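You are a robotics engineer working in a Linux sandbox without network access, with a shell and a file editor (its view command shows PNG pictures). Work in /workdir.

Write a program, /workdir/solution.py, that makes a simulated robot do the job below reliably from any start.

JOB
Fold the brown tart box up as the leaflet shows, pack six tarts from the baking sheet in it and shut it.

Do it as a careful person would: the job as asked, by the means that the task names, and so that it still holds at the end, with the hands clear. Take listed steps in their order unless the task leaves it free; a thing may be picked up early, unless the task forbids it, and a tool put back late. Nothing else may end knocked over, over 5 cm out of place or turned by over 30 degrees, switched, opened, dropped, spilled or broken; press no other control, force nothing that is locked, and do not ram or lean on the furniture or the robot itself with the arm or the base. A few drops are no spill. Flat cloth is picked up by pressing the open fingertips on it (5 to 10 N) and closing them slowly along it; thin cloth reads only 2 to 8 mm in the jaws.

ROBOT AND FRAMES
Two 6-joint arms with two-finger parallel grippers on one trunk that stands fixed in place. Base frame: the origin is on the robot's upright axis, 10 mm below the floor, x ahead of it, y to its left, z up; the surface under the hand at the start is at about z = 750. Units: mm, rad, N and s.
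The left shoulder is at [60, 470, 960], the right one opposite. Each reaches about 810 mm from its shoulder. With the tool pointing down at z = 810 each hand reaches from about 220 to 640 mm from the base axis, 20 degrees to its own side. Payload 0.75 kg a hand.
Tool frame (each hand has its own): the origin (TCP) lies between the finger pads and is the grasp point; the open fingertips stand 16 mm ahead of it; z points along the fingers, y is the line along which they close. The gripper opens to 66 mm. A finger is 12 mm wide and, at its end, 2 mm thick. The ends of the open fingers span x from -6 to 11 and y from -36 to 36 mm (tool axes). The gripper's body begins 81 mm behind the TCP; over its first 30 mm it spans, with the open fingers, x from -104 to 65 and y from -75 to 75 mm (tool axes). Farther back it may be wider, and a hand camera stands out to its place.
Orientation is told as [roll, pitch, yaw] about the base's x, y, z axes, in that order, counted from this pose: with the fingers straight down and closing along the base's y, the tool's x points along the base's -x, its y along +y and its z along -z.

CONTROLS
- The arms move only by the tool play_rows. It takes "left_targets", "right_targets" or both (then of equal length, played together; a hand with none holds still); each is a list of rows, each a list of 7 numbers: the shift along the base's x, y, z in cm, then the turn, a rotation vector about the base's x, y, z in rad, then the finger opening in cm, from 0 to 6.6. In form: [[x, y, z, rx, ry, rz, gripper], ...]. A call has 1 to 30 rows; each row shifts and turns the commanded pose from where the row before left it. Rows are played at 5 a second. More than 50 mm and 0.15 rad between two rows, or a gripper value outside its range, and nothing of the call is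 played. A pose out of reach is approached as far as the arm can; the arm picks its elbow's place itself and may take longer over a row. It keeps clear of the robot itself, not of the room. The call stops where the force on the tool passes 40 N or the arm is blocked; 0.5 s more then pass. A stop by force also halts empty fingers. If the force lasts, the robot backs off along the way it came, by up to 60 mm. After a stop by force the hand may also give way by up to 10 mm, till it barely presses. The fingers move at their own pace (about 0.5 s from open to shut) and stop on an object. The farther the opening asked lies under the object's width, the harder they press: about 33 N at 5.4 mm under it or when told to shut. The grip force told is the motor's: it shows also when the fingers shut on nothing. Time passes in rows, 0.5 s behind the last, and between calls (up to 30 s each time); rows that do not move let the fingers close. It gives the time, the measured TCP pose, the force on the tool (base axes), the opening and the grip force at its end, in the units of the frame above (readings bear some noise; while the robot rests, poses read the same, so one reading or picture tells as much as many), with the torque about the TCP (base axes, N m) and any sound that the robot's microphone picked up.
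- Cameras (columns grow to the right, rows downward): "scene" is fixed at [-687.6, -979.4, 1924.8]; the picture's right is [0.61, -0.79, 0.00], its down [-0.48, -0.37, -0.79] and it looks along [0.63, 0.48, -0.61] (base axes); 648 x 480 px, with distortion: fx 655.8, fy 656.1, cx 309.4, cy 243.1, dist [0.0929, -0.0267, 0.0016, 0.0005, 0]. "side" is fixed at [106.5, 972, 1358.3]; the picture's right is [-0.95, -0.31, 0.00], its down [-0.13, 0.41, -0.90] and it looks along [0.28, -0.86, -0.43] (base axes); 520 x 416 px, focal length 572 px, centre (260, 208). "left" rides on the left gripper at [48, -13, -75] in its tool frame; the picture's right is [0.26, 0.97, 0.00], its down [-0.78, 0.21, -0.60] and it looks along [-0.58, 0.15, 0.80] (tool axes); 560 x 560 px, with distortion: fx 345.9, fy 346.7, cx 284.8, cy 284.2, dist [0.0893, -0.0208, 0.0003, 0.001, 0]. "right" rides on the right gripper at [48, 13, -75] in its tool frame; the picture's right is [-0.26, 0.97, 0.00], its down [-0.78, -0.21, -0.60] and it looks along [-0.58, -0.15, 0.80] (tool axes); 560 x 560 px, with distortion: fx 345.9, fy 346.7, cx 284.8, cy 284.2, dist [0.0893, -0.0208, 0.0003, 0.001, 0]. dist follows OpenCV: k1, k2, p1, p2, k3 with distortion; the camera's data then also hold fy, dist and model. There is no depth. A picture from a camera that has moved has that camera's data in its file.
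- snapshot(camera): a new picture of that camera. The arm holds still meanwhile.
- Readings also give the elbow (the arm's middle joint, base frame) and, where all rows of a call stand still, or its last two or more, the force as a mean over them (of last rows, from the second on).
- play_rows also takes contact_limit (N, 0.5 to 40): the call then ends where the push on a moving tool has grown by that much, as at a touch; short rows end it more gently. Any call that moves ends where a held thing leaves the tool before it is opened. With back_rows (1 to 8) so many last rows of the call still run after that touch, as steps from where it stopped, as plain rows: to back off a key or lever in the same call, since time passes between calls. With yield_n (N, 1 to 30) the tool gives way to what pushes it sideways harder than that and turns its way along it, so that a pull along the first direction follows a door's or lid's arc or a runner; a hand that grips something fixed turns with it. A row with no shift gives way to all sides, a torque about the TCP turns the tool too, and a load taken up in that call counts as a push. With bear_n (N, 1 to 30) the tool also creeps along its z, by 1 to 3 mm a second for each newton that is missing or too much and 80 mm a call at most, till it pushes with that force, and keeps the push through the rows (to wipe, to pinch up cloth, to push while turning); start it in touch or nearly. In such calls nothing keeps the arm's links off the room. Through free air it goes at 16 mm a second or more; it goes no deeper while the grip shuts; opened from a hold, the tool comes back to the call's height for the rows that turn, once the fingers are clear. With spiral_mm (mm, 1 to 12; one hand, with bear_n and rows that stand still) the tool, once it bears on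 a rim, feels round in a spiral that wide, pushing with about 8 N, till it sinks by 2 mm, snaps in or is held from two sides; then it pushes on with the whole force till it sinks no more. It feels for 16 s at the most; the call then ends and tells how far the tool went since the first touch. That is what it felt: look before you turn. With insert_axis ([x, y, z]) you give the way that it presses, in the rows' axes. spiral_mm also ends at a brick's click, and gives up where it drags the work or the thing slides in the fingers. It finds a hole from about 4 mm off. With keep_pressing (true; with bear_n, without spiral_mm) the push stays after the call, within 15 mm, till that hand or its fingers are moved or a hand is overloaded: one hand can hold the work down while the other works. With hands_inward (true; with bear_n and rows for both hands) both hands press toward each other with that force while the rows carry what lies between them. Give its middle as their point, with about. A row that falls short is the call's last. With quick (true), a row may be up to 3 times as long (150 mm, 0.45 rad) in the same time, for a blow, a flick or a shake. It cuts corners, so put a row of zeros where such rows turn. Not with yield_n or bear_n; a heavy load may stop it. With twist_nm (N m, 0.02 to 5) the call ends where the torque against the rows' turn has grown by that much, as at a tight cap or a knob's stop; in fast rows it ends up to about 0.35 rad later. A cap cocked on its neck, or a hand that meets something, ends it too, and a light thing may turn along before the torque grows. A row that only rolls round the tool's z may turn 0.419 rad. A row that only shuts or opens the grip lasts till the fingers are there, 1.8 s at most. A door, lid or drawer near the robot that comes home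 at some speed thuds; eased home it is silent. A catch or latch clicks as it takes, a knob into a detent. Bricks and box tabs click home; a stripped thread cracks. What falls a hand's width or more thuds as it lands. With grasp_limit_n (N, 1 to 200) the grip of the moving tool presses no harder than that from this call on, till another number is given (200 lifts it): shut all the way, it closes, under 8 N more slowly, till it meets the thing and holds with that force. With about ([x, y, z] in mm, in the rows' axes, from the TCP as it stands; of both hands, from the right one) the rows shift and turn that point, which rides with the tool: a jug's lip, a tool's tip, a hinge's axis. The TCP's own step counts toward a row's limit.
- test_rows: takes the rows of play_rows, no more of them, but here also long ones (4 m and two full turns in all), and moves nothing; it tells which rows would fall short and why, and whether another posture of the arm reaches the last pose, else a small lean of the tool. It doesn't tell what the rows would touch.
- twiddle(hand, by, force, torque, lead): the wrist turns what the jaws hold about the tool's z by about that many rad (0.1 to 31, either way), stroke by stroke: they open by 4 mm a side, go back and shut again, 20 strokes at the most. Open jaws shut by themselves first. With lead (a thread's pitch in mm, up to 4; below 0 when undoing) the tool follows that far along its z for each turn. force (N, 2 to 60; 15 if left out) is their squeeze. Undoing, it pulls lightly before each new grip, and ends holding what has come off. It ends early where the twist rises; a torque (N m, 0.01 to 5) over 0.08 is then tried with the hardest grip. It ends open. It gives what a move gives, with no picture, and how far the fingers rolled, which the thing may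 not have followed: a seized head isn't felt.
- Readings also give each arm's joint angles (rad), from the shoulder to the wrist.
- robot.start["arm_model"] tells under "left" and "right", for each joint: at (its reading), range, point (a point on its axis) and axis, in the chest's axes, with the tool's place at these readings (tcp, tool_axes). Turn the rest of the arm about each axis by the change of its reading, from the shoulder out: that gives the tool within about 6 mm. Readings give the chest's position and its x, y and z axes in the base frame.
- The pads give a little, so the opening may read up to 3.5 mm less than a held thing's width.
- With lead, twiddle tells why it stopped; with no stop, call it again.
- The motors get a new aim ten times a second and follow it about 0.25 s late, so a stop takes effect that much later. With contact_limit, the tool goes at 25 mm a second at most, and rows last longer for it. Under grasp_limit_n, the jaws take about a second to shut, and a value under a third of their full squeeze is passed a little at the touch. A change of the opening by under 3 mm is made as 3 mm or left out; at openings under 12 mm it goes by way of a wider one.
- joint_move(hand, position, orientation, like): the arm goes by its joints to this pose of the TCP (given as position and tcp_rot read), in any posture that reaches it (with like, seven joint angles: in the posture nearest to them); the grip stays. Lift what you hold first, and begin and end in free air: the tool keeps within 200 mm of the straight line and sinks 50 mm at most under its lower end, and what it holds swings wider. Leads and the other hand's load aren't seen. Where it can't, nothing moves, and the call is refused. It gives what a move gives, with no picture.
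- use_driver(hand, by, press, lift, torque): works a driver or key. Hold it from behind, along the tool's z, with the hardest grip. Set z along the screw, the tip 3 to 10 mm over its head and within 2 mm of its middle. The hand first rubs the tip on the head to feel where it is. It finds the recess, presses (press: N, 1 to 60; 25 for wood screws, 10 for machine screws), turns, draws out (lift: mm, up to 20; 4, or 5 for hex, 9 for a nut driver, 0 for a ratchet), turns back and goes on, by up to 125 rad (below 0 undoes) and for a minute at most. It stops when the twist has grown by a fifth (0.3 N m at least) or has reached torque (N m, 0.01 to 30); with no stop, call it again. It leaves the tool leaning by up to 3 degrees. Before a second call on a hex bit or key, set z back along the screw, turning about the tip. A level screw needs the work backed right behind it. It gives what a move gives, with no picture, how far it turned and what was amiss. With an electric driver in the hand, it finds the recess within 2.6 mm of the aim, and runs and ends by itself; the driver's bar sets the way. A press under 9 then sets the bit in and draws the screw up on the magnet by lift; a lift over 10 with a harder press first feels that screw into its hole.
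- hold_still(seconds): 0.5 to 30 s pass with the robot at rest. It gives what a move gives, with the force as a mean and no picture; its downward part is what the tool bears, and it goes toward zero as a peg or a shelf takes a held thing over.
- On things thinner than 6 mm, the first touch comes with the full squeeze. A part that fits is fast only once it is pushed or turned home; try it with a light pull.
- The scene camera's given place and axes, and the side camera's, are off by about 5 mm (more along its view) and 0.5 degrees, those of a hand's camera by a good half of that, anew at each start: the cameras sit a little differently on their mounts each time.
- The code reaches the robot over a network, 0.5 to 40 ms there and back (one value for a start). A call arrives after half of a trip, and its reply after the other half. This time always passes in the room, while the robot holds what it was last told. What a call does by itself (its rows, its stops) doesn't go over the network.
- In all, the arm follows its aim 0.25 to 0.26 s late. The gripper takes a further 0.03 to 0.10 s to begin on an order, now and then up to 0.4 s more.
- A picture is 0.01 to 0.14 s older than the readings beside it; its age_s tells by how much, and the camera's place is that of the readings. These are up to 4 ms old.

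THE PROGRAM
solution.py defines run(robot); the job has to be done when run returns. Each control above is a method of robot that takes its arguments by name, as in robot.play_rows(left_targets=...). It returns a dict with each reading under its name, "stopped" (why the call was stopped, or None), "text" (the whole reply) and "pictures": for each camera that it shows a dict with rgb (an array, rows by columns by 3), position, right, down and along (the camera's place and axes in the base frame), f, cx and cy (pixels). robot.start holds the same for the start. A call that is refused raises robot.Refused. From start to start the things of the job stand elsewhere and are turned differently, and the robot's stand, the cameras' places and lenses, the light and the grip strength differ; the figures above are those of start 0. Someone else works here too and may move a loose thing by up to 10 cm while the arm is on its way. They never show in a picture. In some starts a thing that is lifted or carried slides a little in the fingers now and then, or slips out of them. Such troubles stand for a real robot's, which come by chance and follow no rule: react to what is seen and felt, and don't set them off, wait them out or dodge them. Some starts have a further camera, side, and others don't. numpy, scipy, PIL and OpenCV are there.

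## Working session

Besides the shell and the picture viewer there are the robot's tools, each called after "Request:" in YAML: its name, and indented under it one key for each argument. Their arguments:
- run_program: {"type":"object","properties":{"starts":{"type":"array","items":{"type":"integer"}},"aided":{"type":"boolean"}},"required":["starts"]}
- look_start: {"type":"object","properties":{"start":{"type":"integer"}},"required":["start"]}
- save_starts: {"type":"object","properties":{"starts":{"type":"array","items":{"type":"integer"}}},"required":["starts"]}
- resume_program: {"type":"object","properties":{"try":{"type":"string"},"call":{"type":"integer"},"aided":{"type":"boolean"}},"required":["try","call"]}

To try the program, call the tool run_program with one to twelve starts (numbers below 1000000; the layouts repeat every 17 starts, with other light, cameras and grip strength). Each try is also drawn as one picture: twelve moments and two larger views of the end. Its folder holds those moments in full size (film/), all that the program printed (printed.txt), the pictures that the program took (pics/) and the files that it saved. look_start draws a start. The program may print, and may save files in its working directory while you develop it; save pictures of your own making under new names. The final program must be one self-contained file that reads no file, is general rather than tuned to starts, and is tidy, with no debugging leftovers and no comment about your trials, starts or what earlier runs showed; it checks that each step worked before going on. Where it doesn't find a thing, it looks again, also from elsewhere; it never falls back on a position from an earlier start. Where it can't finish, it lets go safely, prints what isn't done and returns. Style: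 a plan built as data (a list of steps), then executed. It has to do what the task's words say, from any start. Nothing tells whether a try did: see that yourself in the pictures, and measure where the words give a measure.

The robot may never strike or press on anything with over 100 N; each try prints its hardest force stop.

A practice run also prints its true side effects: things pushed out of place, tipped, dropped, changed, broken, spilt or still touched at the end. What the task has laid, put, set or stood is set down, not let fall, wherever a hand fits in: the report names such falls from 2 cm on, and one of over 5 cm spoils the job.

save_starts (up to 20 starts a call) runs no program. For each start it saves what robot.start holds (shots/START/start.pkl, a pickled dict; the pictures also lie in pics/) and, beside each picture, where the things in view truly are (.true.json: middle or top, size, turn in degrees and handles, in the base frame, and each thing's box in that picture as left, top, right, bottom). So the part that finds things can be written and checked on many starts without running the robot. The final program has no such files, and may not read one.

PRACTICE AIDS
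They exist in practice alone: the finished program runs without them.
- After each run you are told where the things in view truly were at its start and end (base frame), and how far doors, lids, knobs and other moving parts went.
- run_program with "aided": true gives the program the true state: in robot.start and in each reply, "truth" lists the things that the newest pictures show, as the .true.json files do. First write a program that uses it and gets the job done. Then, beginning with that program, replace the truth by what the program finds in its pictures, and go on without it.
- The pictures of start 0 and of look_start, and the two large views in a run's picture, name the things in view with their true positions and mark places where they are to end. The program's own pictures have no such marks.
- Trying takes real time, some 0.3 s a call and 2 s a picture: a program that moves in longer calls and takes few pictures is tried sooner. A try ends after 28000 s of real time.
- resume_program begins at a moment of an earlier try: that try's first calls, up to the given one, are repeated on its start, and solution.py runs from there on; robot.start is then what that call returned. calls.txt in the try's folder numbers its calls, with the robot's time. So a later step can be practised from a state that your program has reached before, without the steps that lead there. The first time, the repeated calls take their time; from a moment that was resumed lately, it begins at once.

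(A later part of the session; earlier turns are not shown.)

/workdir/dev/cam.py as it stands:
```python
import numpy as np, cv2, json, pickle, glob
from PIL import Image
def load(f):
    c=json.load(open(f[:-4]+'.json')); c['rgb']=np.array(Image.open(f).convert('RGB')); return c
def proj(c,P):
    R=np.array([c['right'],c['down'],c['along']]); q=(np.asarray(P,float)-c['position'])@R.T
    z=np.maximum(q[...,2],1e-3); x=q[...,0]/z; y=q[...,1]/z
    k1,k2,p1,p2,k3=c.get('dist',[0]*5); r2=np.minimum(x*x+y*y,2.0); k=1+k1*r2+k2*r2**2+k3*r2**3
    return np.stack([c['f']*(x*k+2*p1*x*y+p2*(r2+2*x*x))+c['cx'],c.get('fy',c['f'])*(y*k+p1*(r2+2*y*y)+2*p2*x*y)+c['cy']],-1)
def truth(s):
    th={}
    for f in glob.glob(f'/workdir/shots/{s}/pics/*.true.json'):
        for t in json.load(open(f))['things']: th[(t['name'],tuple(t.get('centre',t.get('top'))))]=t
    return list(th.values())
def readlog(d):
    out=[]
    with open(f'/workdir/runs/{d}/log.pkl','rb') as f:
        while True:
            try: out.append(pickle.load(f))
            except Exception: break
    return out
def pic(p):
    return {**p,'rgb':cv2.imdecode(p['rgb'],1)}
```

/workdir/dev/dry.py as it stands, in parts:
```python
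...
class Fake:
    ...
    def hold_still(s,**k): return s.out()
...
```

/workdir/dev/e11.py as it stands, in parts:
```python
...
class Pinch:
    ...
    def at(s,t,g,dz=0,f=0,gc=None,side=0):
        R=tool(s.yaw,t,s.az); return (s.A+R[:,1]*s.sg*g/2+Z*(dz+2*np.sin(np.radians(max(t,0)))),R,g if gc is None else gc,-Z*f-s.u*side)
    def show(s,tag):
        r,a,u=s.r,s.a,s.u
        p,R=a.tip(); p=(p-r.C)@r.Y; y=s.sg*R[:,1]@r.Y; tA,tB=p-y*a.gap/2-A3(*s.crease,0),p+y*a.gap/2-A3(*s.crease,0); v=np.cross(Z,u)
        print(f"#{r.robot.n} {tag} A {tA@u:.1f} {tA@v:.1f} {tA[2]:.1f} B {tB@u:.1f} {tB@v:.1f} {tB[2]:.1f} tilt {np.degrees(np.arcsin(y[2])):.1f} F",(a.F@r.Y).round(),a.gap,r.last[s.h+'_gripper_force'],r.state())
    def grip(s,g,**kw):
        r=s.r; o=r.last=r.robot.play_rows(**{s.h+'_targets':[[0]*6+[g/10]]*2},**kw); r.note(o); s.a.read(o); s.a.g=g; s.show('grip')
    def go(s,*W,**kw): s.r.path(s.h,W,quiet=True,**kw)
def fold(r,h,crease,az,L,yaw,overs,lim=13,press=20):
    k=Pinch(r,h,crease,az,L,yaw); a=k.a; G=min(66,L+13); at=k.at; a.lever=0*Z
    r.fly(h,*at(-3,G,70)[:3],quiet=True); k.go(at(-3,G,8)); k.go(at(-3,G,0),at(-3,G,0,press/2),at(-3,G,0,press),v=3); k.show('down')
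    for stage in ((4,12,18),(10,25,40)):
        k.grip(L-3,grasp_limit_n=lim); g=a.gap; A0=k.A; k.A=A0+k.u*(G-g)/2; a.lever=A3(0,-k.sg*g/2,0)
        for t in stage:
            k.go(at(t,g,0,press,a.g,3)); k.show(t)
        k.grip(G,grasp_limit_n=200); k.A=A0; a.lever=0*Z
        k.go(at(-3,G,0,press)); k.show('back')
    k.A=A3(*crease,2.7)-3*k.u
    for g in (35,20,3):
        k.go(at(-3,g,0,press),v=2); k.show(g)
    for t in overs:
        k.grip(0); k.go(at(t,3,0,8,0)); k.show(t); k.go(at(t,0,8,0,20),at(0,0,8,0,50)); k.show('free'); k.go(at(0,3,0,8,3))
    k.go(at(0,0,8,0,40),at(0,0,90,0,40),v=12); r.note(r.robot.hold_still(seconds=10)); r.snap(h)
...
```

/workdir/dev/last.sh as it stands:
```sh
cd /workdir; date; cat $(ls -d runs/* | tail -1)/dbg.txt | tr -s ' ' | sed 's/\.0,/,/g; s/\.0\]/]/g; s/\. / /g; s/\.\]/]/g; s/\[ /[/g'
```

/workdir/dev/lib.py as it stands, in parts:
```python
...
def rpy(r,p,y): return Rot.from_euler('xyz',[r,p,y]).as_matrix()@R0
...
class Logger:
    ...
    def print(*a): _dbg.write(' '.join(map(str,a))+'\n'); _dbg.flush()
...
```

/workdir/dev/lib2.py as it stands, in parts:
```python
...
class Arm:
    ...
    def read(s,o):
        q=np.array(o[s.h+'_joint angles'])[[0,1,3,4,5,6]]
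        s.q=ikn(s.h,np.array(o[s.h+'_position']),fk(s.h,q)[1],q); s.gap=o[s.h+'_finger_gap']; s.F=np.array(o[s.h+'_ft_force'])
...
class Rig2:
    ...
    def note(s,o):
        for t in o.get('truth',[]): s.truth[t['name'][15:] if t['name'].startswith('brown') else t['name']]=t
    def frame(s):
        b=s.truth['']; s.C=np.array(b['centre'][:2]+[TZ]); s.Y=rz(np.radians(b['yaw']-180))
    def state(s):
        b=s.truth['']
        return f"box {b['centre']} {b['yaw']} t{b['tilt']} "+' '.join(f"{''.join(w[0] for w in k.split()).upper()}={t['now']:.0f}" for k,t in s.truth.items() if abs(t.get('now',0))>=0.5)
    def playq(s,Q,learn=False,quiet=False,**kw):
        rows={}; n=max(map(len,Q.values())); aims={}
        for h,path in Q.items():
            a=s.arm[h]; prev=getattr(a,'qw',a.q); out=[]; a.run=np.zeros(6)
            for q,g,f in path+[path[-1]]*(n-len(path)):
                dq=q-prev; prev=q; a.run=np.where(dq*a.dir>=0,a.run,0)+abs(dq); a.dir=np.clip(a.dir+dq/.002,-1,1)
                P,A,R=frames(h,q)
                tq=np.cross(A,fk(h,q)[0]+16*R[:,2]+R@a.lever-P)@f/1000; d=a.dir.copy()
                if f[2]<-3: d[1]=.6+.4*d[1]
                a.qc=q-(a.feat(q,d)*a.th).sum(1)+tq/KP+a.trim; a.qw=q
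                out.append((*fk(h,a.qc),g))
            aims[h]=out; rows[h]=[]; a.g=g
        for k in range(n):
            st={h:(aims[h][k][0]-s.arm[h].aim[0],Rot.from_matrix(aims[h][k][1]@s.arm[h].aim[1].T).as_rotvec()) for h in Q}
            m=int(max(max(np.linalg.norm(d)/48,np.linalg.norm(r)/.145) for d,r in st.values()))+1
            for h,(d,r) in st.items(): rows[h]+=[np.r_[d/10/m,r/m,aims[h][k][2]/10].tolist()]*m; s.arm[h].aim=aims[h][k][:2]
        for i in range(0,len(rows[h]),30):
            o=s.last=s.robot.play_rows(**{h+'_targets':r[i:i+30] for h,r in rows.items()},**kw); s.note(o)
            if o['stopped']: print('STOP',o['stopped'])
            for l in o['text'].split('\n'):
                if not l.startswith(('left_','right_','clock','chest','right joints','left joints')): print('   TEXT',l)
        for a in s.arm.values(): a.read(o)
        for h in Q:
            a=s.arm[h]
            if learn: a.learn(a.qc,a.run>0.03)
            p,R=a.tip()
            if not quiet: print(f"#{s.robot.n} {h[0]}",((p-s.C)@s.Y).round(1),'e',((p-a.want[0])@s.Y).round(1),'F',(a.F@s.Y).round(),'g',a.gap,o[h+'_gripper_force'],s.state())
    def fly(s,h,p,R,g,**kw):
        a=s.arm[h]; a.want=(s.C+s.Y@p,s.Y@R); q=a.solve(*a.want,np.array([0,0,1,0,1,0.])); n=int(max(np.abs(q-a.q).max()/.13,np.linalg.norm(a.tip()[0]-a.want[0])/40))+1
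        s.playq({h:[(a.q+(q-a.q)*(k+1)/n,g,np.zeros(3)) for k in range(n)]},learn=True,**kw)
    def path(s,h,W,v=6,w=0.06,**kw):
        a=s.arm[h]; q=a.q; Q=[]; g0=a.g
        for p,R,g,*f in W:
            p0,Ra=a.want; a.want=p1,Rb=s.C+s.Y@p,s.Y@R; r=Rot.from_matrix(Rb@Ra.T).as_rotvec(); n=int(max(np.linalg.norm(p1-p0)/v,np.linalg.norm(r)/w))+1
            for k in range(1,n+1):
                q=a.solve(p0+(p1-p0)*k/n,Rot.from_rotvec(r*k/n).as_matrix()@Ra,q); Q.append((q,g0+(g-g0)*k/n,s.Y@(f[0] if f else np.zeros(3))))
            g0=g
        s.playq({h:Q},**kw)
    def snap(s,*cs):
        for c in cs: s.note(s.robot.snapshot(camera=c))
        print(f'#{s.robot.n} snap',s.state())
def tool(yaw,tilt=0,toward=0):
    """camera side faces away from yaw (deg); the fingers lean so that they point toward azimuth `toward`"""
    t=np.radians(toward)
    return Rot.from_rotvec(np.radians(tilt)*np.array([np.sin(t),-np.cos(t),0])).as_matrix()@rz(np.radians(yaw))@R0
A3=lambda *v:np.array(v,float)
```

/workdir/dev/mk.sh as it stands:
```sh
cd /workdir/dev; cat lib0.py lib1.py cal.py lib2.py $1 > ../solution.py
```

```bash
cd /workdir; sh dev/last.sh | cut -c1-200
```

```text
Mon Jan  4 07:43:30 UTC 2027
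#9 down A -8.6 -0.5 3.2 B 56.4 0.4 0.3 tilt -2.5 F [-4 -2 24] 65.1 0.1 box [398, -130, 742] -178.0 t0 
#10 grip A -6.6 -0.6 3.1 B 53.0 0.5 0.5 tilt -2.5 F [10 6 25] 59.6 12.4 box [400, -130, 742] -178.0 t0 
#11 4 A -6.9 -0.6 3.2 B 52.2 0.5 7.4 tilt 4.1 F [10 6 18] 59.2 11.0 box [400, -130, 742] -178.0 t0 LS=8
#12 12 A -7.2 -0.4 3.4 B 50.3 0.5 15.4 tilt 11.8 F [6 1 17] 58.8 12.1 box [400, -130, 742] -178.0 t0 LS=17
#13 18 A -7.7 -0.4 3.6 B 47.9 0.2 20.7 tilt 17.1 F [11 5 17] 58.2 11.0 box [399, -130, 742] -178.0 t0 LS=23
#14 grip A -9.1 -0.5 3.8 B 50.9 -1.1 22.4 tilt 17.3 F [11 5 19] 62.8 0.0 box [398, -130, 742] -179.0 t0 LS=5
#15 back A -8.0 -0.6 2.9 B 55.7 -0.5 -0.0 tilt -2.6 F [-14 -8 22] 63.8 0.2 box [398, -130, 742] -179.0 t0 LS=5
#16 grip A -3.4 -0.9 3.0 B 53.8 -0.3 0.3 tilt -2.7 F [3 2 21] 57.3 11.3 box [401, -130, 742] -179.0 t0 LS=5
#17 10 A -3.8 -0.8 3.3 B 51.9 -0.3 12.9 tilt 9.8 F [12 6 17] 56.5 11.2 box [401, -130, 742] -179.0 t0 LS=19
#18 25 A -3.6 -1.0 3.8 B 43.3 -2.1 24.3 tilt 23.6 F [12 5 18] 51.2 8.8 box [397, -129, 742] -180.0 t0 LS=31
#19 40 A -3.8 -0.3 4.6 B 34.4 -2.6 35.0 tilt 38.4 F [9 3 15] 48.9 3.8 box [395, -128, 742] 180.0 t0 LS=45
#20 grip A -6.1 -0.8 4.4 B 41.2 -4.2 42.5 tilt 38.7 F [5 1 21] 60.9 0.0 box [393, -128, 742] 179.0 t0 LS=19
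#21 back A -6.8 -1.2 2.8 B 57.2 -1.3 0.1 tilt -2.5 F [-11 -5 21] 64.0 0.2 box [392, -129, 742] 180.0 t0 LS=19
#22 35 A 0.8 -1.8 5.6 B 39.7 -2.3 4.4 tilt -1.7 F [15 8 18] 38.9 11.3 box [393, -130, 742] 179.0 t0 LS=24
#23 20 A 4.9 -3.0 11.2 B 33.0 -3.6 10.7 tilt -1.0 F [19 10 21] 28.1 28.7 box [390, -132, 742] 180.0 t0 LS=32
#24 3 A 1.0 -5.5 13.9 B 25.4 -6.1 13.4 tilt -1.0 F [19 10 22] 24.4 33.2 box [384, -136, 742] -180.0 t0 LS=36
#25 grip A 0.8 -5.6 13.9 B 25.2 -6.2 13.4 tilt -1.0 F [18 9 23] 24.4 32.8 box [384, -136, 742] -180.0 t0 LS=36
#26 10 A -1.6 -5.1 18.5 B 20.2 -5.7 22.9 tilt 11.4 F [4 1 25] 22.3 33.2 box [384, -136, 742] -180.0 t0 LS=51
#27 free A -27.5 -1.7 10.0 B 22.9 -1.8 10.1 tilt 0.2 F [-12 -7 3] 50.4 0.0 box [365, -135, 742] -178.0 t0 LS=23
#29 grip A -12.3 -0.6 12.1 B 13.3 -0.5 12.1 tilt -0.1 F [-12 -9 22] 25.6 33.5 box [366, -135, 742] -177.0 t0 LS=26
#30 25 A -9.2 5.1 19.7 B 13.8 5.0 30.8 tilt 25.8 F [-5 -1 35] 25.6 32.9 box [375, -129, 742] -178.0 t0 LS=52
#31 free A -27.0 -0.7 10.9 B 22.6 -0.7 11.0 tilt 0.2 F [-11 -8 2] 49.6 0.1 box [370, -131, 742] -178.0 t0 LS=19
#35 snap box [355, -135, 742] -177.0 t0 LS=19
#38 down A -6.4 -2.1 2.6 B 48.5 -2.3 -0.2 tilt -2.9 F [3 1 22] 55.0 0.1 box [355, -135, 742] -177.0 t0 LS=19
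#39 grip A -4.7 -1.9 2.4 B 44.7 -2.1 -0.3 tilt -3.1 F [-0 0 25] 49.4 11.4 box [356, -135, 742] -177.0 t0 LS=19
#40 4 A -4.8 -2.0 2.6 B 44.2 -2.1 5.5 tilt 3.5 F [10 2 17] 49.1 10.8 box [356, -135, 742] -177.0 t0 LS=19 LLW=8
#41 12 A -4.9 -2.0 2.8 B 42.7 -2.0 12.5 tilt 11.5 F [12 1 15] 48.5 11.6 box [356, -135, 742] -177.0 t0 LS=19 LLW=17
#42 18 A -4.9 -2.0 3.0 B 41.0 -2.1 17.1 tilt 17.0 F [10 2 17] 48.1 10.5 box [356, -135, 742] -177.0 t0 LS=19 LLW=24
#43 grip A -7.2 -1.9 2.9 B 44.8 -2.3 19.3 tilt 17.5 F [10 1 16] 54.6 0.1 box [355, -135, 742] -177.0 t0 LS=19 LLW=5
#44 back A -7.1 -2.1 2.7 B 48.9 -2.4 -0.3 tilt -3.0 F [-8 -1 22] 56.1 0.0 box [355, -135, 742] -177.0 t0 LS=19 LLW=5
#45 grip A -3.8 -2.2 2.5 B 44.6 -2.2 -0.2 tilt -3.2 F [-6 -1 21] 48.5 10.8 box [356, -135, 742] -177.0 t0 LS=19 LLW=5
#46 10 A -4.1 -2.1 2.9 B 43.1 -2.1 10.6 tilt 9.3 F [11 2 16] 47.9 11.0 box [356, -135, 742] -177.0 t0 LS=19 LLW=20
#47 25 A -2.8 -1.8 3.2 B 36.5 -2.5 20.7 tilt 24.0 F [11 2 12] 43.0 7.0 box [356, -134, 742] -177.0 t0 LS=19 LLW=34
#48 40 A -2.9 -1.2 3.5 B 30.7 -2.5 28.7 tilt 36.9 F [7 -1 19] 42.0 2.8 box [356, -134, 742] -177.0 t0 LS=19 LLW=48
#49 grip A -3.9 -1.3 3.4 B 37.9 -2.5 36.1 tilt 38.1 F [7 -1 24] 53.1 0.1 box [355, -134, 742] -177.0 t0 LS=19 LLW=19
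#50 back A -6.1 -1.7 3.6 B 49.1 -1.6 -0.3 tilt -4.0 F [-10 -1 22] 55.4 0.1 box [352, -136, 742] -177.0 t0 LS=19 LLW=19
#51 35 A 1.1 -2.3 2.8 B 39.4 -2.4 0.4 tilt -3.6 F [14 3 14] 38.4 9.9 box [354, -136, 742] -177.0 t0 LS=19 LLW=13
#52 20 A 2.3 -3.9 6.7 B 29.6 -4.2 5.3 tilt -2.9 F [14 1 17] 27.3 25.8 box [352, -134, 742] -179.0 t0 LS=19 LLW=20
#53 3 A -2.5 -4.7 7.9 B 22.5 -5.1 6.8 tilt -2.4 F [15 2 20] 25.0 33.4 box [346, -135, 742] -179.0 t0 LS=19 LLW=23
#54 grip A -2.4 -4.6 7.9 B 22.5 -5.0 6.9 tilt -2.3 F [16 3 19] 25.0 32.9 box [346, -135, 742] -179.0 t0 LS=19 LLW=23
#55 25 A 0.8 -5.6 4.7 B 0.8 -5.6 4.7 tilt 23.7 F [3 1 4] 0.0 25.1 box [344, -135, 744] -180.0 t1 LS=19 LLW=5
#56 free A -28.4 -1.9 9.8 B 21.6 -2.0 8.5 tilt -1.4 F [-9 -2 2] 50.0 0.1 box [334, -130, 742] 178.0 t0 LS=19 LLW=12
#58 grip A -3.0 -3.3 2.5 B -3.0 -3.3 2.5 tilt -1.8 F [-12 -2 18] 0.0 25.9 box [330, -131, 745] 178.0 t2 LS=19 LLW=2
#59 45 A -1.5 -2.4 3.1 B -1.5 -2.4 3.1 tilt 42.9 F [1 0 14] 0.0 25.7 box [333, -130, 743] 178.0 t1 LS=19 LLW=1
#60 free A -27.5 -2.9 8.1 B 22.5 -3.2 9.9 tilt 2.1 F [-8 -1 2] 50.0 0.1 box [327, -125, 742] 173.0 t0 LS=19 LLW=8
#64 snap box [327, -129, 742] 175.0 t0 LS=19 LLW=9
STOP stopped in row 5 (right hand): the force on the tool passed its limit at 48 N (the readings are from after the stop); the commanded pose is now the measured one
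 TEXT stops so far: 1, the hardest at 48 N
 TEXT stopped in row 5 (right hand): the force on the tool passed its limit at 48 N (the readings are from after the stop); the commanded pose is now the measured one
#67 down A -5.5 -3.2 2.6 B 49.9 -5.2 0.9 tilt -1.8 F [-3 -2 8] 55.4 0.1 box [327, -129, 742] 175.0 t0 LS=19 LLW=9
#68 grip A 2.8 -2.3 2.8 B 42.2 -3.7 1.5 tilt -1.8 F [-0 -0 4] 39.5 0.5 box [328, -129, 742] 175.0 t0 LS=19 LLW=9
 TEXT stops so far: 1, the hardest at 48 N
#69 4 A -0.8 6.0 6.0 B 38.3 6.9 9.6 tilt 5.2 F [-6 -2 2] 39.3 0.0 box [328, -128, 742] 175.0 t0 LS=19 LLW=9
 TEXT stops so far: 1, the hardest at 48 N
#70 12 A -3.4 5.6 6.3 B 34.9 6.0 14.9 tilt 12.6 F [-6 -3 2] 39.3 0.0 box [328, -128, 742] 175.0 t0 LS=19 LLW=9
 TEXT stops so far: 1, the hardest at 48 N
#71 18 A -6.1 5.2 6.3 B 31.2 5.2 18.5 tilt 18.0 F [-5 -3 2] 39.3 0.0 box [328, -128, 742] 175.0 t0 LS=19 LLW=9
#72 grip A -13.6 5.3 3.9 B 38.9 5.3 20.9 tilt 18.0 F [-0 0 1] 55.2 0.1 box [328, -128, 742] 175.0 t0 LS=19 LLW=9
 TEXT stops so far: 1, the hardest at 48 N
#73 back A -6.6 -0.4 2.8 B 48.6 -2.2 1.3 tilt -1.6 F [4 1 -1] 55.2 0.0 box [326, -134, 742] 174.0 t0 LS=19 LLW=9
#74 grip A 1.9 -0.4 2.6 B 41.4 -2.1 1.4 tilt -1.7 F [6 1 -2] 39.5 0.2 box [328, -128, 742] 174.0 t0 LS=19 LLW=9
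 TEXT stops so far: 1, the hardest at 48 N
#75 10 A -2.8 5.4 6.3 B 35.8 5.9 13.6 tilt 10.8 F [-5 -2 2] 39.3 0.0 box [328, -128, 742] 174.0 t0 LS=19 LLW=9
 TEXT stops so far: 1, the hardest at 48 N
#76 25 A -8.8 3.9 4.2 B 27.0 3.6 20.4 tilt 24.3 F [-4 -2 3] 39.3 0.0 box [328, -128, 742] 174.0 t0 LS=19 LLW=9
 TEXT stops so far: 1, the hardest at 48 N
#77 40 A -9.4 4.2 3.9 B 20.6 3.7 27.5 tilt 38.2 F [-3 -5 10] 38.2 0.1 box [328, -128, 742] 174.0 t0 LS=19 LLW=9
#78 grip A -9.7 4.3 3.2 B 30.4 3.8 36.1 tilt 39.3 F [-0 -6 26] 51.9 0.0 box [328, -128, 742] 174.0 t0 LS=19 LLW=9
 TEXT stops so far: 1, the hardest at 48 N
#79 back A -7.1 -0.6 2.7 B 48.2 -2.5 1.0 tilt -1.7 F [6 3 -2] 55.4 1.0 box [326, -128, 742] 173.0 t0 LS=19 LLW=9
 TEXT stops so far: 1, the hardest at 48 N
#80 35 A -1.2 5.1 5.0 B 33.7 5.2 4.1 tilt -1.5 F [-4 -1 -2] 34.9 0.0 box [328, -121, 742] 173.0 t0 LS=19 LLW=9
 TEXT stops so far: 1, the hardest at 48 N
#81 20 A 0.9 5.3 5.3 B 20.8 5.8 5.0 tilt -1.0 F [-4 -2 0] 19.9 0.0 box [328, -121, 742] 173.0 t0 LS=19 LLW=9
 TEXT stops so far: 1, the hardest at 48 N
#82 3 A 2.0 5.1 5.5 B 4.3 5.2 5.4 tilt -1.0 F [-6 -1 2] 2.3 0.2 box [328, -121, 742] 173.0 t0 LS=19 LLW=9
#83 grip A 2.9 5.1 5.5 B 2.9 5.1 5.5 tilt -1.1 F [-5 -1 3] 0.0 25.6 box [328, -121, 742] 173.0 t0 LS=19 LLW=9
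 TEXT stops so far: 1, the hardest at 48 N
#84 30 A -4.4 7.1 8.5 B -4.4 7.1 8.5 tilt 30.3 F [-4 -4 4] 0.0 26.1 box [328, -121, 742] 173.0 t0 LS=19 LLW=9
 TEXT stops so far: 1, the hardest at 48 N
#85 free A -29.0 9.8 19.5 B 20.5 7.5 20.1 tilt 0.7 F [5 3 -5] 49.6 0.1 box [328, -121, 742] 173.0 t0 LS=19 LLW=9
 TEXT stops so far: 1, the hardest at 48 N
 TEXT stops so far: 1, the hardest at 48 N
#89 snap box [328, -121, 742] 173.0 t0 LS=19 LLW=9
```

```bash
cd /workdir; python3 - <<'E'
s=open('/workdir/dev/lib2.py').read()
s=s.replace("""            if o['stopped']: print('STOP',o['stopped'])
""","""            if o['stopped']:
                print('STOP',o['stopped'][:100])
                for h in Q: s.arm[h].aim=(np.array(o[h+'_position']),rpy(*o[h+'_tcp_rot']))
                break
""").replace("'right joints','left joints')","'right joints','left joints','stops so')")
open('/workdir/dev/lib2.py','w').write(s)
s=open('/workdir/dev/e11.py').read()
s=s[:s.index('def fold(')]+'''
def stage(r,h,name,crease,az,L,yaw,phis,lim,press=18,dmax=30,finish=None):
    p0=np.radians(r.truth[name]['now']); E=lambda p,d:A3(d+L*np.cos(p),L*np.sin(p)-1.5)
    d=min(dmax,61-L*np.cos(p0)-1.5*np.sin(p0)); k=Pinch(r,h,crease,az,L,yaw,inside=d); a=k.a; G=min(66,E(p0,d)[0]+6); at=k.at; a.lever=0*Z
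    r.fly(h,*at(-3,G,70)[:3],quiet=True); k.go(at(-3,G,8)); k.go(at(-3,G,0),at(-3,G,0,press/2),at(-3,G,0,press),v=3); k.show('down')
    k.grip(G-16,grasp_limit_n=lim); g=a.gap; k.A=k.A+k.u*(G-g)/2; s=E(p0,d)@[np.sin(.05),np.cos(.05)]
    for p in phis:
        e=E(np.radians(p),d); g=np.sqrt(e@e-s*s); t=np.degrees(np.arctan2(e[1],e[0])-np.arctan2(s,g)); a.lever=A3(0,-k.sg*g/2,0)
        k.go(at(t,g,0,press,max(g-8,0),3)); k.show(p)
    for t,g in finish or []:
        a.lever=A3(0,-k.sg*g/2,0); k.go(at(t,g,0,press,max(g-8,0),0),v=2); k.show((t,g))
    if finish: r.snap('scene',h)
    k.go(at(t,g+8,0,press),at(t*.6,66,0,press),v=2); k.show('open'); a.lever=0*Z
    k.go(at(t*.6,66,8),at(t*.3,66,70),v=8); k.show('free')
def fold(r,*a):
    stage(r,*a,(8,20,40,55),13,dmax=8)
    stage(r,*a,(45,70,95),13,dmax=16)
    stage(r,*a,(70,90),20,finish=((25,30),(35,22),(42,16),(45,10)))
def run(robot):
    robot=Logger(robot); r=Rig2(robot); r.frame()
    for p,y,t in (([0,-100,200],0,10),([60,-250,120],30,30),([-50,0,220],-20,0),([-100,-250,250],10,20)):
        r.fly('right',A3(*p),tool(y,t,90),66,quiet=True)
    fold(r,'right','left side',(106.4,-20),0,51.2,90)
    r.fly('right',A3(100,-230,150),tool(90),66); r.snap('right')
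    r.truth.setdefault('left lid wing',{'now':0})
    fold(r,'right','left lid wing',(102,-225),0,43,90)
    r.note(r.robot.hold_still(seconds=30)); r.snap('scene')
'''
open('/workdir/dev/e12.py','w').write(s)
E
sh dev/mk.sh e12.py; python3 dev/dry.py 5
```

```text
ok 76 calls 132 s
```

Request:
run_program:
  starts: [5]
  aided: true

```text
start 5: the program ran to its end; ended at 187 s after 76 calls; force stops 5, the hardest at 65 N; side effects: none; picture: runs/016_start5/film.png
truly, at the start (base frame, mm): brown tart box middle [398.0, -130.0, 742.0], turned -178.0 degrees; tart middle [463.0, 313.0, 754.0], turned 78.0 degrees; brown tart box inside top [398.0, -132.0, 743.0], turned -178.0 degrees; tart middle [568.0, 272.0, 754.0], turned 41.0 degrees; tart middle [594.0, 202.0, 754.0], turned -33.0 degrees; tart middle [543.0, 341.0, 754.0], turned 115.0 degrees; tart middle [515.0, 173.0, 754.0], turned -70.0 degrees; tart middle [489.0, 243.0, 754.0], turned 4.0 degrees; brown tart box front wall middle [395.0, -23.0, 742.0], turned to -0.0 degrees (shut 90.0, open 0.0); brown tart box wall top middle [394.0, 6.0, 742.0], turned to -0.0 degrees (shut 90.0, open 0.0); brown tart box inner wall middle [393.0, 34.0, 742.0], turned to -0.0 degrees (shut 90.0, open 0.0); brown tart box right front ear middle [263.0, -27.0, 742.0], turned to -0.0 degrees (shut 90.0, open 0.0); brown tart box right side middle [266.0, -134.0, 742.0], turned to 0.0 degrees (shut 90.0, open 0.0); baking sheet middle [529.0, 257.0, 745.0], turned 20.0 degrees; brown tart box left front ear middle [527.0, -19.0, 742.0], turned to -0.0 degrees (shut 90.0, open 0.0); brown tart box left side middle [530.0, -126.0, 742.0], turned to 0.0 degrees (shut 90.0, open 0.0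)
truly, at the end (base frame, mm): brown tart box middle [382.0, -121.0, 742.0], turned 174.0 degrees; tart middle [463.0, 313.0, 754.0], turned 78.0 degrees; brown tart box inside top [381.0, -123.0, 743.0], turned 174.0 degrees; tart middle [568.0, 272.0, 754.0], turned 41.0 degrees; tart middle [594.0, 202.0, 754.0], turned -33.0 degrees; tart middle [543.0, 341.0, 754.0], turned 115.0 degrees; tart middle [515.0, 173.0, 754.0], turned -70.0 degrees; tart middle [489.0, 243.0, 754.0], turned 4.0 degrees; brown tart box left lid wing middle [480.0, -345.0, 744.0], turned to 6.4 degrees (shut 90.0, open 0.0); brown tart box left back ear middle [486.0, -240.0, 765.0], turned to 0.0 degrees (shut 90.0, open 0.0); brown tart box lid middle [360.0, -329.0, 742.0], turned to 0.0 degrees (shut 90.0, open 0.0); brown tart box lid flap middle [349.0, -426.0, 742.0], turned to 0.2 degrees (shut 90.0, open 0.0); brown tart box back wall middle [370.0, -228.0, 742.0], turned to -0.1 degrees (shut 90.0, open 0.0); brown tart box left side middle [498.0, -134.0, 765.0], turned to 66.7 degrees (shut 90.0, open 0.0); brown tart box right lid wing middle [238.0, -320.0, 742.0], turned to 0.7 degrees (shut 90.0, open 0.0); brown tart box right back ear middle [239.0, -214.0, 742.0], turned to 0.2 degrees (shut 90.0, open 0.0)
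truly, parts that move: brown tart box front wall turns from 90 (shut) to 0 (open) degrees: -0 at the start, -0 to 0.2 on the way, 0.1 at the end; brown tart box wall top turns from 90 (shut) to 0 (open) degrees: -0 at the start, -0 to -0 on the way, -0 at the end; brown tart box inner wall turns from 90 (shut) to 0 (open) degrees: -0 at the start, -0 to -0 on the way, -0 at the end; brown tart box right front ear turns from 90 (shut) to 0 (open) degrees: -0 at the start, -0 to -0 on the way, -0 at the end; brown tart box right side turns from 90 (shut) to 0 (open) degrees: 0 at the start, 0 to 0 on the way, 0 at the end; brown tart box left front ear turns from 90 (shut) to 0 (open) degrees: -0 at the start, -0 to -0 on the way, -0 at the end; brown tart box left side turns from 90 (shut) to 0 (open) degrees: 0 at the start, 0 to 129 on the way, 66.7 at the end; brown tart box back wall turns from 90 (shut) to 0 (open) degrees: -0 at the start, -0.1 to 0.1 on the way, -0.1 at the end
```

```bash
cd /workdir; sh dev/last.sh | cut -c1-200
```

```text
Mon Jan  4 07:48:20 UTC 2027
#9 down A -8.1 -1.4 3.1 B 56.8 -1.1 0.2 tilt -2.6 F [4 3 25] 64.9 0.1 box [398, -130, 742] -178.0 t0 
#10 grip A -5.1 -1.5 3.3 B 53.4 -1.0 0.4 tilt -2.7 F [-13 -7 23] 58.6 11.0 box [400, -130, 742] -178.0 t0 
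#11 8 A -5.2 -1.2 3.4 B 52.9 -0.7 7.2 tilt 3.7 F [11 6 16] 58.2 12.8 box [400, -130, 742] -178.0 t0 LS=8
#12 20 A -5.4 -1.4 3.4 B 50.5 -0.9 17.0 tilt 13.6 F [12 4 16] 57.5 10.6 box [400, -130, 742] -178.0 t0 LS=19
#13 40 A -5.4 -1.5 4.1 B 35.7 -3.7 28.1 tilt 30.3 F [7 4 18] 47.7 0.0 box [398, -130, 742] -179.0 t0 LS=4
#14 55 A -5.9 -1.2 4.6 B 28.0 -4.6 37.0 tilt 43.6 F [7 2 19] 47.0 0.0 box [398, -130, 742] -179.0 t0 LS=4
#15 open A -6.5 -1.4 4.0 B 51.7 -2.4 32.9 tilt 26.4 F [-7 -5 21] 64.9 0.0 box [397, -130, 742] -178.0 t0 LS=4
#16 free A -5.1 1.4 72.4 B 58.9 1.4 88.2 tilt 13.8 F [-10 -7 0] 65.9 0.0 box [398, -130, 742] -178.0 t0 LS=4
#19 down A -11.1 -0.5 3.2 B 53.7 -0.3 0.0 tilt -2.8 F [0 2 23] 64.9 0.0 box [398, -130, 742] -178.0 t0 LS=4
#20 grip A -7.9 -0.6 2.9 B 52.3 -0.4 0.0 tilt -2.7 F [-10 -5 22] 60.3 11.8 box [400, -130, 742] -179.0 t0 LS=4
#21 45 A -8.5 -1.1 4.1 B 36.7 -2.7 30.4 tilt 30.2 F [11 5 15] 52.3 3.9 box [394, -130, 742] -180.0 t0 LS=38
#22 70 A -8.8 -1.4 4.8 B 20.7 -3.8 42.2 tilt 51.6 F [10 4 19] 47.7 9.2 box [389, -129, 742] 179.0 t0 LS=56
STOP stopped in row 5 (right hand): the force on the tool passed its limit at 40 N (the readings are from
#23 95 A -7.7 -1.7 9.4 B 11.9 -3.4 47.0 tilt 62.4 F [-2 -2 -1] 42.4 0.0 box [389, -129, 742] 179.0 t0 LS=45
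STOP stopped in row 4 (right hand): the force on the tool passed its limit at 56 N (the readings are from
#24 open A -5.4 4.5 25.4 B 8.7 2.6 80.9 tilt 75.7 F [-5 -4 17] 57.3 0.0 box [396, -124, 742] 179.0 t0 LS=30
#25 free A -4.2 3.4 78.8 B 56.7 2.2 104.1 tilt 22.5 F [-9 -6 0] 65.9 0.0 box [395, -124, 742] 179.0 t0 LS=30
#28 down A -14.1 0.3 4.2 B 51.2 0.2 0.2 tilt -3.6 F [9 7 16] 65.5 0.0 box [395, -124, 742] 179.0 t0 LS=30
#29 grip A -4.9 -1.1 3.1 B 46.3 -1.0 0.4 tilt -3.1 F [5 4 11] 51.2 3.4 box [395, -124, 742] 179.0 t0 LS=30
#30 70 A -9.0 -2.5 3.9 B 31.4 -4.4 20.6 tilt 22.5 F [11 7 10] 43.7 3.9 box [390, -124, 742] 178.0 t0 LS=56
#31 90 A -8.0 -2.0 5.4 B 23.1 -4.7 28.7 tilt 36.8 F [7 4 13] 38.9 9.2 box [387, -124, 742] 178.0 t0 LS=70
#32 (25, 30) A -5.5 -3.6 10.6 B 21.4 -4.5 22.3 tilt 23.6 F [-5 -6 22] 29.4 15.7 box [387, -124, 742] 178.0 t0 LS=67
STOP stopped in row 3 (right hand): the held thing left the tool; the commanded pose is now the measured 
#33 (35, 22) A -9.9 -2.8 4.4 B 1.3 -3.5 11.4 tilt 32.2 F [-1 -1 4] 13.2 0.1 box [387, -123, 742] 178.0 t0 LS=104
#34 (42, 16) A -6.8 -4.1 4.5 B -1.5 -4.5 8.9 tilt 39.6 F [2 -0 13] 6.9 0.0 box [392, -122, 742] 176.0 t0 LS=119
#35 (45, 10) A -6.1 -4.2 4.6 B -4.4 -4.3 6.1 tilt 42.5 F [3 1 14] 2.3 14.6 box [393, -122, 742] 176.0 t0 LS=129
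#37 snap box [393, -122, 742] 176.0 t0 LS=129
#38 open A -10.3 -4.9 3.8 B 47.8 -7.1 31.7 tilt 25.6 F [-4 -6 17] 64.5 0.1 box [389, -122, 742] 176.0 t0 LS=67
#39 free A -6.2 3.6 80.7 B 57.3 3.5 96.7 tilt 14.2 F [-10 -7 1] 65.5 0.0 box [389, -122, 742] 176.0 t0 LS=67
#40 r [108 -225.4 159 ] e [8 4.6 9 ] F [10 3 -2] g 65.5 0.0 box [389, -122, 742] 176.0 t0 LS=67
#41 snap box [389, -122, 742] 176.0 t0 LS=67
#44 down A -8.5 0.5 2.8 B 48.0 0.5 -0.0 tilt -2.9 F [-0 -1 12] 56.5 0.0 box [389, -122, 742] 176.0 t0 LS=67
#45 grip A -6.3 0.6 2.6 B 44.7 0.6 -0.0 tilt -3.0 F [-0 -0 15] 51.0 12.0 box [390, -122, 742] 176.0 t0 LS=67
#46 8 A -6.6 0.4 2.8 B 44.1 0.3 5.6 tilt 3.2 F [10 2 8] 50.8 11.4 box [390, -122, 742] 176.0 t0 LS=67 LLW=8
#47 20 A -7.1 0.1 3.2 B 32.6 -0.3 12.0 tilt 12.6 F [8 2 9] 40.7 0.1 box [388, -122, 742] 175.0 t0 LS=67
#48 40 A -7.3 0.0 3.5 B 27.9 -1.4 23.8 tilt 29.9 F [0 -1 8] 40.7 0.0 box [388, -122, 742] 175.0 t0 LS=67
#49 55 A -7.8 0.6 3.6 B 21.8 -0.6 30.1 tilt 41.8 F [5 -2 15] 39.7 0.1 box [388, -122, 742] 175.0 t0 LS=67
#50 open A -10.6 0.6 3.0 B 47.9 1.1 31.5 tilt 26.0 F [-4 -2 13] 65.1 0.0 box [386, -122, 742] 175.0 t0 LS=67
#51 free A -3.9 3.4 77.7 B 60.0 3.5 93.8 tilt 14.1 F [0 -1 -7] 65.9 0.1 box [386, -122, 742] 175.0 t0 LS=67
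#54 down A -16.2 -0.2 2.9 B 49.2 -0.2 -0.3 tilt -2.9 F [1 0 14] 65.5 0.1 box [386, -122, 742] 175.0 t0 LS=67
#55 grip A -10.2 -0.8 2.3 B 45.0 -0.5 -0.3 tilt -2.8 F [6 2 13] 55.2 11.9 box [387, -122, 742] 175.0 t0 LS=67 LLW=0
#56 45 A -14.0 -0.7 3.5 B 28.0 -2.3 26.4 tilt 28.6 F [0 -1 8] 47.9 0.0 box [384, -121, 742] 174.0 t0 LS=67 LLW=0
#57 70 A -13.3 -0.2 3.4 B 16.3 -1.7 34.6 tilt 46.4 F [5 -1 16] 43.0 0.1 box [384, -121, 742] 174.0 t0 LS=67 LLW=0
STOP stopped in row 7 (right hand): the force on the tool passed its limit at 65 N (the readings are from
#58 95 A -12.9 0.3 5.5 B 7.0 -0.4 40.1 tilt 60.1 F [-4 -2 7] 39.9 0.7 box [383, -121, 742] 175.0 t0 LS=67 RLW=1 LLW=0
STOP stopped in row 2 (right hand): the force on the tool passed its limit at 48 N (the readings are from
#59 open A -11.9 1.7 6.3 B 11.1 1.5 52.0 tilt 63.2 F [-0 -0 2] 51.2 0.0 box [385, -120, 742] 175.0 t0 LS=67 RLW=1 LLW=0
#60 free A -11.2 -1.0 74.1 B 50.0 -0.3 98.7 tilt 21.9 F [0 0 -7] 65.9 0.0 box [385, -121, 742] 175.0 t0 LS=67 RLW=1 LLW=0
#63 down A -17.3 -1.6 2.4 B 48.6 -1.1 -0.4 tilt -2.4 F [4 1 20] 65.9 0.0 box [385, -121, 742] 175.0 t0 LS=67 RLW=1 LLW=0
#64 grip A -13.1 -1.9 2.5 B 42.4 -1.4 -0.1 tilt -2.7 F [-1 0 18] 55.6 15.5 box [386, -121, 742] 175.0 t0 LS=67 RLW=1 LLW=1
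#65 70 A -13.3 -1.6 3.6 B 17.1 -3.1 34.7 tilt 45.6 F [4 -1 23] 43.5 0.0 box [384, -120, 742] 173.0 t0 LS=67 RLW=1 LLW=6
STOP stopped in row 5 (right hand): the force on the tool passed its limit at 47 N (the readings are from
#66 90 A -13.6 -1.6 3.9 B 6.9 -2.4 38.4 tilt 59.3 F [-1 2 4] 40.1 0.1 box [384, -120, 742] 173.0 t0 LS=67 RLW=1 LLW=6
#67 (25, 30) A -13.1 -1.3 3.1 B 7.8 -1.0 12.6 tilt 24.5 F [-10 -4 21] 22.9 0.1 box [381, -121, 742] 174.0 t0 LS=67 RLW=1 LLW=6
#68 (35, 22) A -10.3 -0.8 3.5 B 2.3 -1.4 11.8 tilt 33.4 F [1 -1 17] 15.1 0.1 box [384, -121, 742] 174.0 t0 LS=67 RLW=1 LLW=6
#69 (42, 16) A -9.9 -0.9 3.6 B -5.1 -1.0 7.7 tilt 40.3 F [5 1 17] 6.3 0.1 box [384, -121, 742] 174.0 t0 LS=67 RLW=1 LLW=6
#70 (45, 10) A -10.0 -1.0 3.5 B -4.5 -1.1 8.7 tilt 43.4 F [7 1 20] 7.6 0.0 box [384, -121, 742] 174.0 t0 LS=67 RLW=1 LLW=6
#72 snap box [384, -121, 742] 174.0 t0 LS=67 RLW=1 LLW=6
#73 open A -12.6 -1.2 3.4 B 44.6 -1.5 32.2 tilt 26.7 F [-2 -2 14] 64.0 0.1 box [382, -121, 742] 174.0 t0 LS=67 RLW=1 LLW=6
#74 free A -12.0 0.3 74.0 B 51.6 0.7 90.0 tilt 14.1 F [0 -0 -7] 65.5 0.0 box [382, -121, 742] 174.0 t0 LS=67 RLW=1 LLW=6
#76 snap box [382, -121, 742] 174.0 t0 LS=67 RLW=1 LLW=6
```

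```bash
cd /workdir
cat > dev/e13.py <<'E'
KEY=398; TZ=739.0
Z=A3(0,0,1)
def hold(r,h,p,R,f,g=0):
    r.fly(h,A3(*p,90),R,g,quiet=True); r.path(h,[(A3(*p,10),R,g)],quiet=True); r.path(h,[(A3(*p,4),R,g,A3(0,0,-f))],v=3)
def run(robot):
    robot=Logger(robot); r=Rig2(robot); r.snap('right','scene'); r.frame()
    for p,y,t in (([0,-100,200],0,10),([60,-250,120],30,30),([-50,0,220],-20,0),([100,-150,150],10,20)):
        r.fly('right',A3(*p),tool(y,t,90),66,quiet=True)
    for p,y,t in (([0,300,200],0,10),([0,150,120],-30,20),([-50,250,220],-20,0),([-80,100,150],10,20)):
        r.fly('left',A3(*p),tool(y,t,-90),66,quiet=True)
    RL=tool(0,40,-80); hold(r,'left',(-20,70),RL,18)
    def arc(t,rad,tilt=0,y=-20):
        c,s=np.cos(np.radians(t)),np.sin(np.radians(t)); return (A3(106.4+rad*c+4*s,y,1.5+rad*s-4*c),tool(-90,tilt,0),0)
    r.fly('right',arc(45,45)[0]+Z*70,*arc(45,45)[1:],quiet=True); r.path('right',[arc(45,45)])
    for top,wait in ((100,0),(140,0),(160,0),(175,0),(175,30)):
        r.path('right',[arc(t,40) for t in np.linspace(60,top,8)],v=5)
        if wait: r.note(r.robot.hold_still(seconds=wait))
        r.path('right',[arc(t,40) for t in np.linspace(top,45,8)],v=5)
    r.path('right',[(A3(140,-20,100),tool(-90),0)],v=12,quiet=True)
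    r.note(r.robot.hold_still(seconds=30))
    r.path('left',[(A3(-20,70,100),RL,0)],v=12,quiet=True)
    r.snap('right','scene')
E
sh dev/mk.sh e13.py; python3 dev/dry.py 5
```

```text
ok 33 calls 77 s
```

Request:
resume_program:
  try: "016_start5"
  call: 39
  aided: true

```text
start 5: the program ran to its end; ended at 226 s after 33 calls; force stops 2, the hardest at 56 N; side effects: none; picture: runs/017_start5/film.png
truly, at the start (base frame, mm): brown tart box middle [398.0, -130.0, 742.0], turned -178.0 degrees; tart middle [463.0, 313.0, 754.0], turned 78.0 degrees; brown tart box inside top [398.0, -132.0, 743.0], turned -178.0 degrees; tart middle [568.0, 272.0, 754.0], turned 41.0 degrees; tart middle [594.0, 202.0, 754.0], turned -33.0 degrees; tart middle [543.0, 341.0, 754.0], turned 115.0 degrees; tart middle [515.0, 173.0, 754.0], turned -70.0 degrees; tart middle [489.0, 243.0, 754.0], turned 4.0 degrees; brown tart box front wall middle [395.0, -23.0, 742.0], turned to -0.0 degrees (shut 90.0, open 0.0); brown tart box wall top middle [394.0, 6.0, 742.0], turned to -0.0 degrees (shut 90.0, open 0.0); brown tart box inner wall middle [393.0, 34.0, 742.0], turned to -0.0 degrees (shut 90.0, open 0.0); brown tart box right front ear middle [263.0, -27.0, 742.0], turned to -0.0 degrees (shut 90.0, open 0.0); brown tart box right side middle [266.0, -134.0, 742.0], turned to 0.0 degrees (shut 90.0, open 0.0); baking sheet middle [529.0, 257.0, 745.0], turned 20.0 degrees; brown tart box left front ear middle [527.0, -19.0, 742.0], turned to -0.0 degrees (shut 90.0, open 0.0); brown tart box left side middle [530.0, -126.0, 742.0], turned to 0.0 degrees (shut 90.0, open 0.0)
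truly, at the end (base frame, mm): brown tart box middle [389.0, -122.0, 742.0], turned 176.0 degrees; tart middle [463.0, 313.0, 754.0], turned 78.0 degrees; brown tart box inside top [389.0, -124.0, 743.0], turned 176.0 degrees; tart middle [568.0, 272.0, 754.0], turned 41.0 degrees; tart middle [594.0, 202.0, 754.0], turned -33.0 degrees; tart middle [543.0, 341.0, 754.0], turned 115.0 degrees; tart middle [515.0, 173.0, 754.0], turned -70.0 degrees; tart middle [489.0, 243.0, 754.0], turned 4.0 degrees; brown tart box left side middle [496.0, -129.0, 767.0], turned to 87.6 degrees (shut 90.0, open 0.0); brown tart box front wall middle [396.0, -15.0, 742.0], turned to 0.0 degrees (shut 90.0, open 0.0); brown tart box wall top middle [398.0, 14.0, 742.0], turned to -0.0 degrees (shut 90.0, open 0.0); brown tart box left back ear middle [496.0, -235.0, 767.0], turned to -13.6 degrees (shut 90.0, open 0.0); brown tart box inner wall middle [400.0, 42.0, 742.0], turned to -0.0 degrees (shut 90.0, open 0.0); brown tart box right front ear middle [264.0, -6.0, 742.0], turned to 0.0 degrees (shut 90.0, open 0.0); brown tart box left front ear middle [510.0, -23.0, 767.0], turned to -13.6 degrees (shut 90.0, open 0.0); brown tart box right side middle [257.0, -113.0, 742.0], turned to 0.1 degrees (shut 90.0, open 0.0)
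truly, parts that move: brown tart box front wall turns from 90 (shut) to 0 (open) degrees: -0 at the start, -0 to 0.2 on the way, 0 at the end; brown tart box wall top turns from 90 (shut) to 0 (open) degrees: -0 at the start, -0 to -0 on the way, -0 at the end; brown tart box inner wall turns from 90 (shut) to 0 (open) degrees: -0 at the start, -0 to -0 on the way, -0 at the end; brown tart box right front ear turns from 90 (shut) to 0 (open) degrees: -0 at the start, -0 to -0 on the way, 0 at the end; brown tart box right side turns from 90 (shut) to 0 (open) degrees: 0 at the start, 0 to 0.1 on the way, 0.1 at the end; brown tart box left front ear turns from 90 (shut) to 0 (open) degrees: -0 at the start, -27.9 to -0 on the way, -13.6 at the end; brown tart box left side turns from 90 (shut) to 0 (open) degrees: 0 at the start, 0 to 146.7 on the way, 87.6 at the end; brown tart box back wall turns from 90 (shut) to 0 (open) degrees: -0 at the start, -0 to 0.1 on the way, 0 at the end
```

```bash
cd /workdir; sh dev/last.sh | cut -c1-200
```

```text
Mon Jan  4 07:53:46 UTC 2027
#4 snap box [389, -122, 742] 176.0 t0 LS=67
#15 l [-20.1 71.5 5 ] e [-0.1 1.5 1 ] F [-8 9 23] g 0.0 26.1 box [389, -122, 742] 176.0 t0 LS=67
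#17 r [141 -20 29.3] e [-0 -0 -1.1] F [2 2 3] g 0.0 11.8 box [389, -122, 742] 176.0 t0 LS=67
#18 r [107 -24.7 37.4] e [3.6 -4.7 -4.2] F [14 10 -5] g 0.0 11.5 box [389, -122, 742] 176.0 t0 LS=100
#19 r [142.4 -22 31.4] e [4.9 -2 4.5] F [-9 -8 4] g 0.0 11.4 box [389, -122, 742] 176.0 t0 LS=56
#20 r [84.7 -22.8 32.6] e [6.4 -2.8 2.4] F [12 9 0] g 0.0 11.8 box [389, -122, 742] 176.0 t0 LS=130
#21 r [136.8 -19.7 26 ] e [-0.7 0.3 -1 ] F [-12 -9 1] g 0.0 12.2 box [389, -122, 742] 176.0 t0 LS=70
#22 r [83.3 -25.5 26.1] e [13.1 -5.5 7.1] F [8 4 10] g 0.0 11.7 box [389, -122, 742] 176.0 t0 LS=138 LBE=-5 LFE=-5
#23 r [137.2 -19.9 25.7] e [-0.3 0.1 -1.3] F [-13 -9 2] g 0.0 12.1 box [389, -122, 742] 176.0 t0 LS=75 LBE=-1 LFE=-1
#24 r [83.5 -24 22.9] e [16.6 -4 13.9] F [3 -2 17] g 0.0 12.0 box [389, -122, 742] 176.0 t0 LS=142 LBE=-13 LFE=-13
#25 r [137.4 -20.5 26.6] e [-0.1 -0.5 -0.3] F [-13 -9 1] g 0.0 11.7 box [389, -122, 742] 176.0 t0 LS=80 LBE=-4 LFE=-4
#26 r [82.6 -23.7 22.7] e [15.7 -3.7 13.7] F [6 1 17] g 0.0 11.5 box [389, -122, 742] 176.0 t0 LS=143 LBE=-17 LFE=-17
#28 r [137.8 -20.1 27 ] e [0.3 -0.1 0 ] F [-13 -9 3] g 0.0 11.2 box [389, -122, 742] 176.0 t0 LS=88 LBE=-14 LFE=-14
#33 snap box [389, -122, 742] 176.0 t0 LS=88 LBE=-14 LFE=-14
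```

```bash
cd /workdir; python3 - <<'E'
s=open('/workdir/dev/e13.py').read()
s=s.replace("((100,0),(140,0),(160,0),(175,0),(175,30))","((132,0),(132,0),(132,0),(132,1),(132,3))").replace("        if wait: r.note(r.robot.hold_still(seconds=wait))","        for k in range(wait): r.note(r.robot.hold_still(seconds=30)); print(r.state())").replace("np.linspace(top,45,8)","np.linspace(top,40,8)")
s=s.replace("    r.note(r.robot.hold_still(seconds=30))\n    r.path('left'","""    def ear(t,rad=42):
        c,s=np.cos(np.radians(t)),np.sin(np.radians(t)); return (A3(110-rad*s+7*c,-78.2-rad*c-7*s,38),tool(-90-t/2+40),0)
    r.fly('right',ear(-25)[0]+Z*60,*ear(-25)[1:],quiet=True); r.path('right',[ear(-25)])
    for top in (45,90,130,155,175):
        r.path('right',[ear(t) for t in np.linspace(0,top,8)],v=5)
        r.path('right',[ear(t) for t in np.linspace(top,0,8)],v=8)
    r.path('right',[(A3(140,-120,120),tool(-90),66)],v=12,quiet=True)
    r.note(r.robot.hold_still(seconds=30))\n    r.path('left'""")
open('/workdir/dev/e14.py','w').write(s)
E
sh dev/mk.sh e14.py; python3 dev/dry.py 5
```

```text
ok 49 calls 126 s
```

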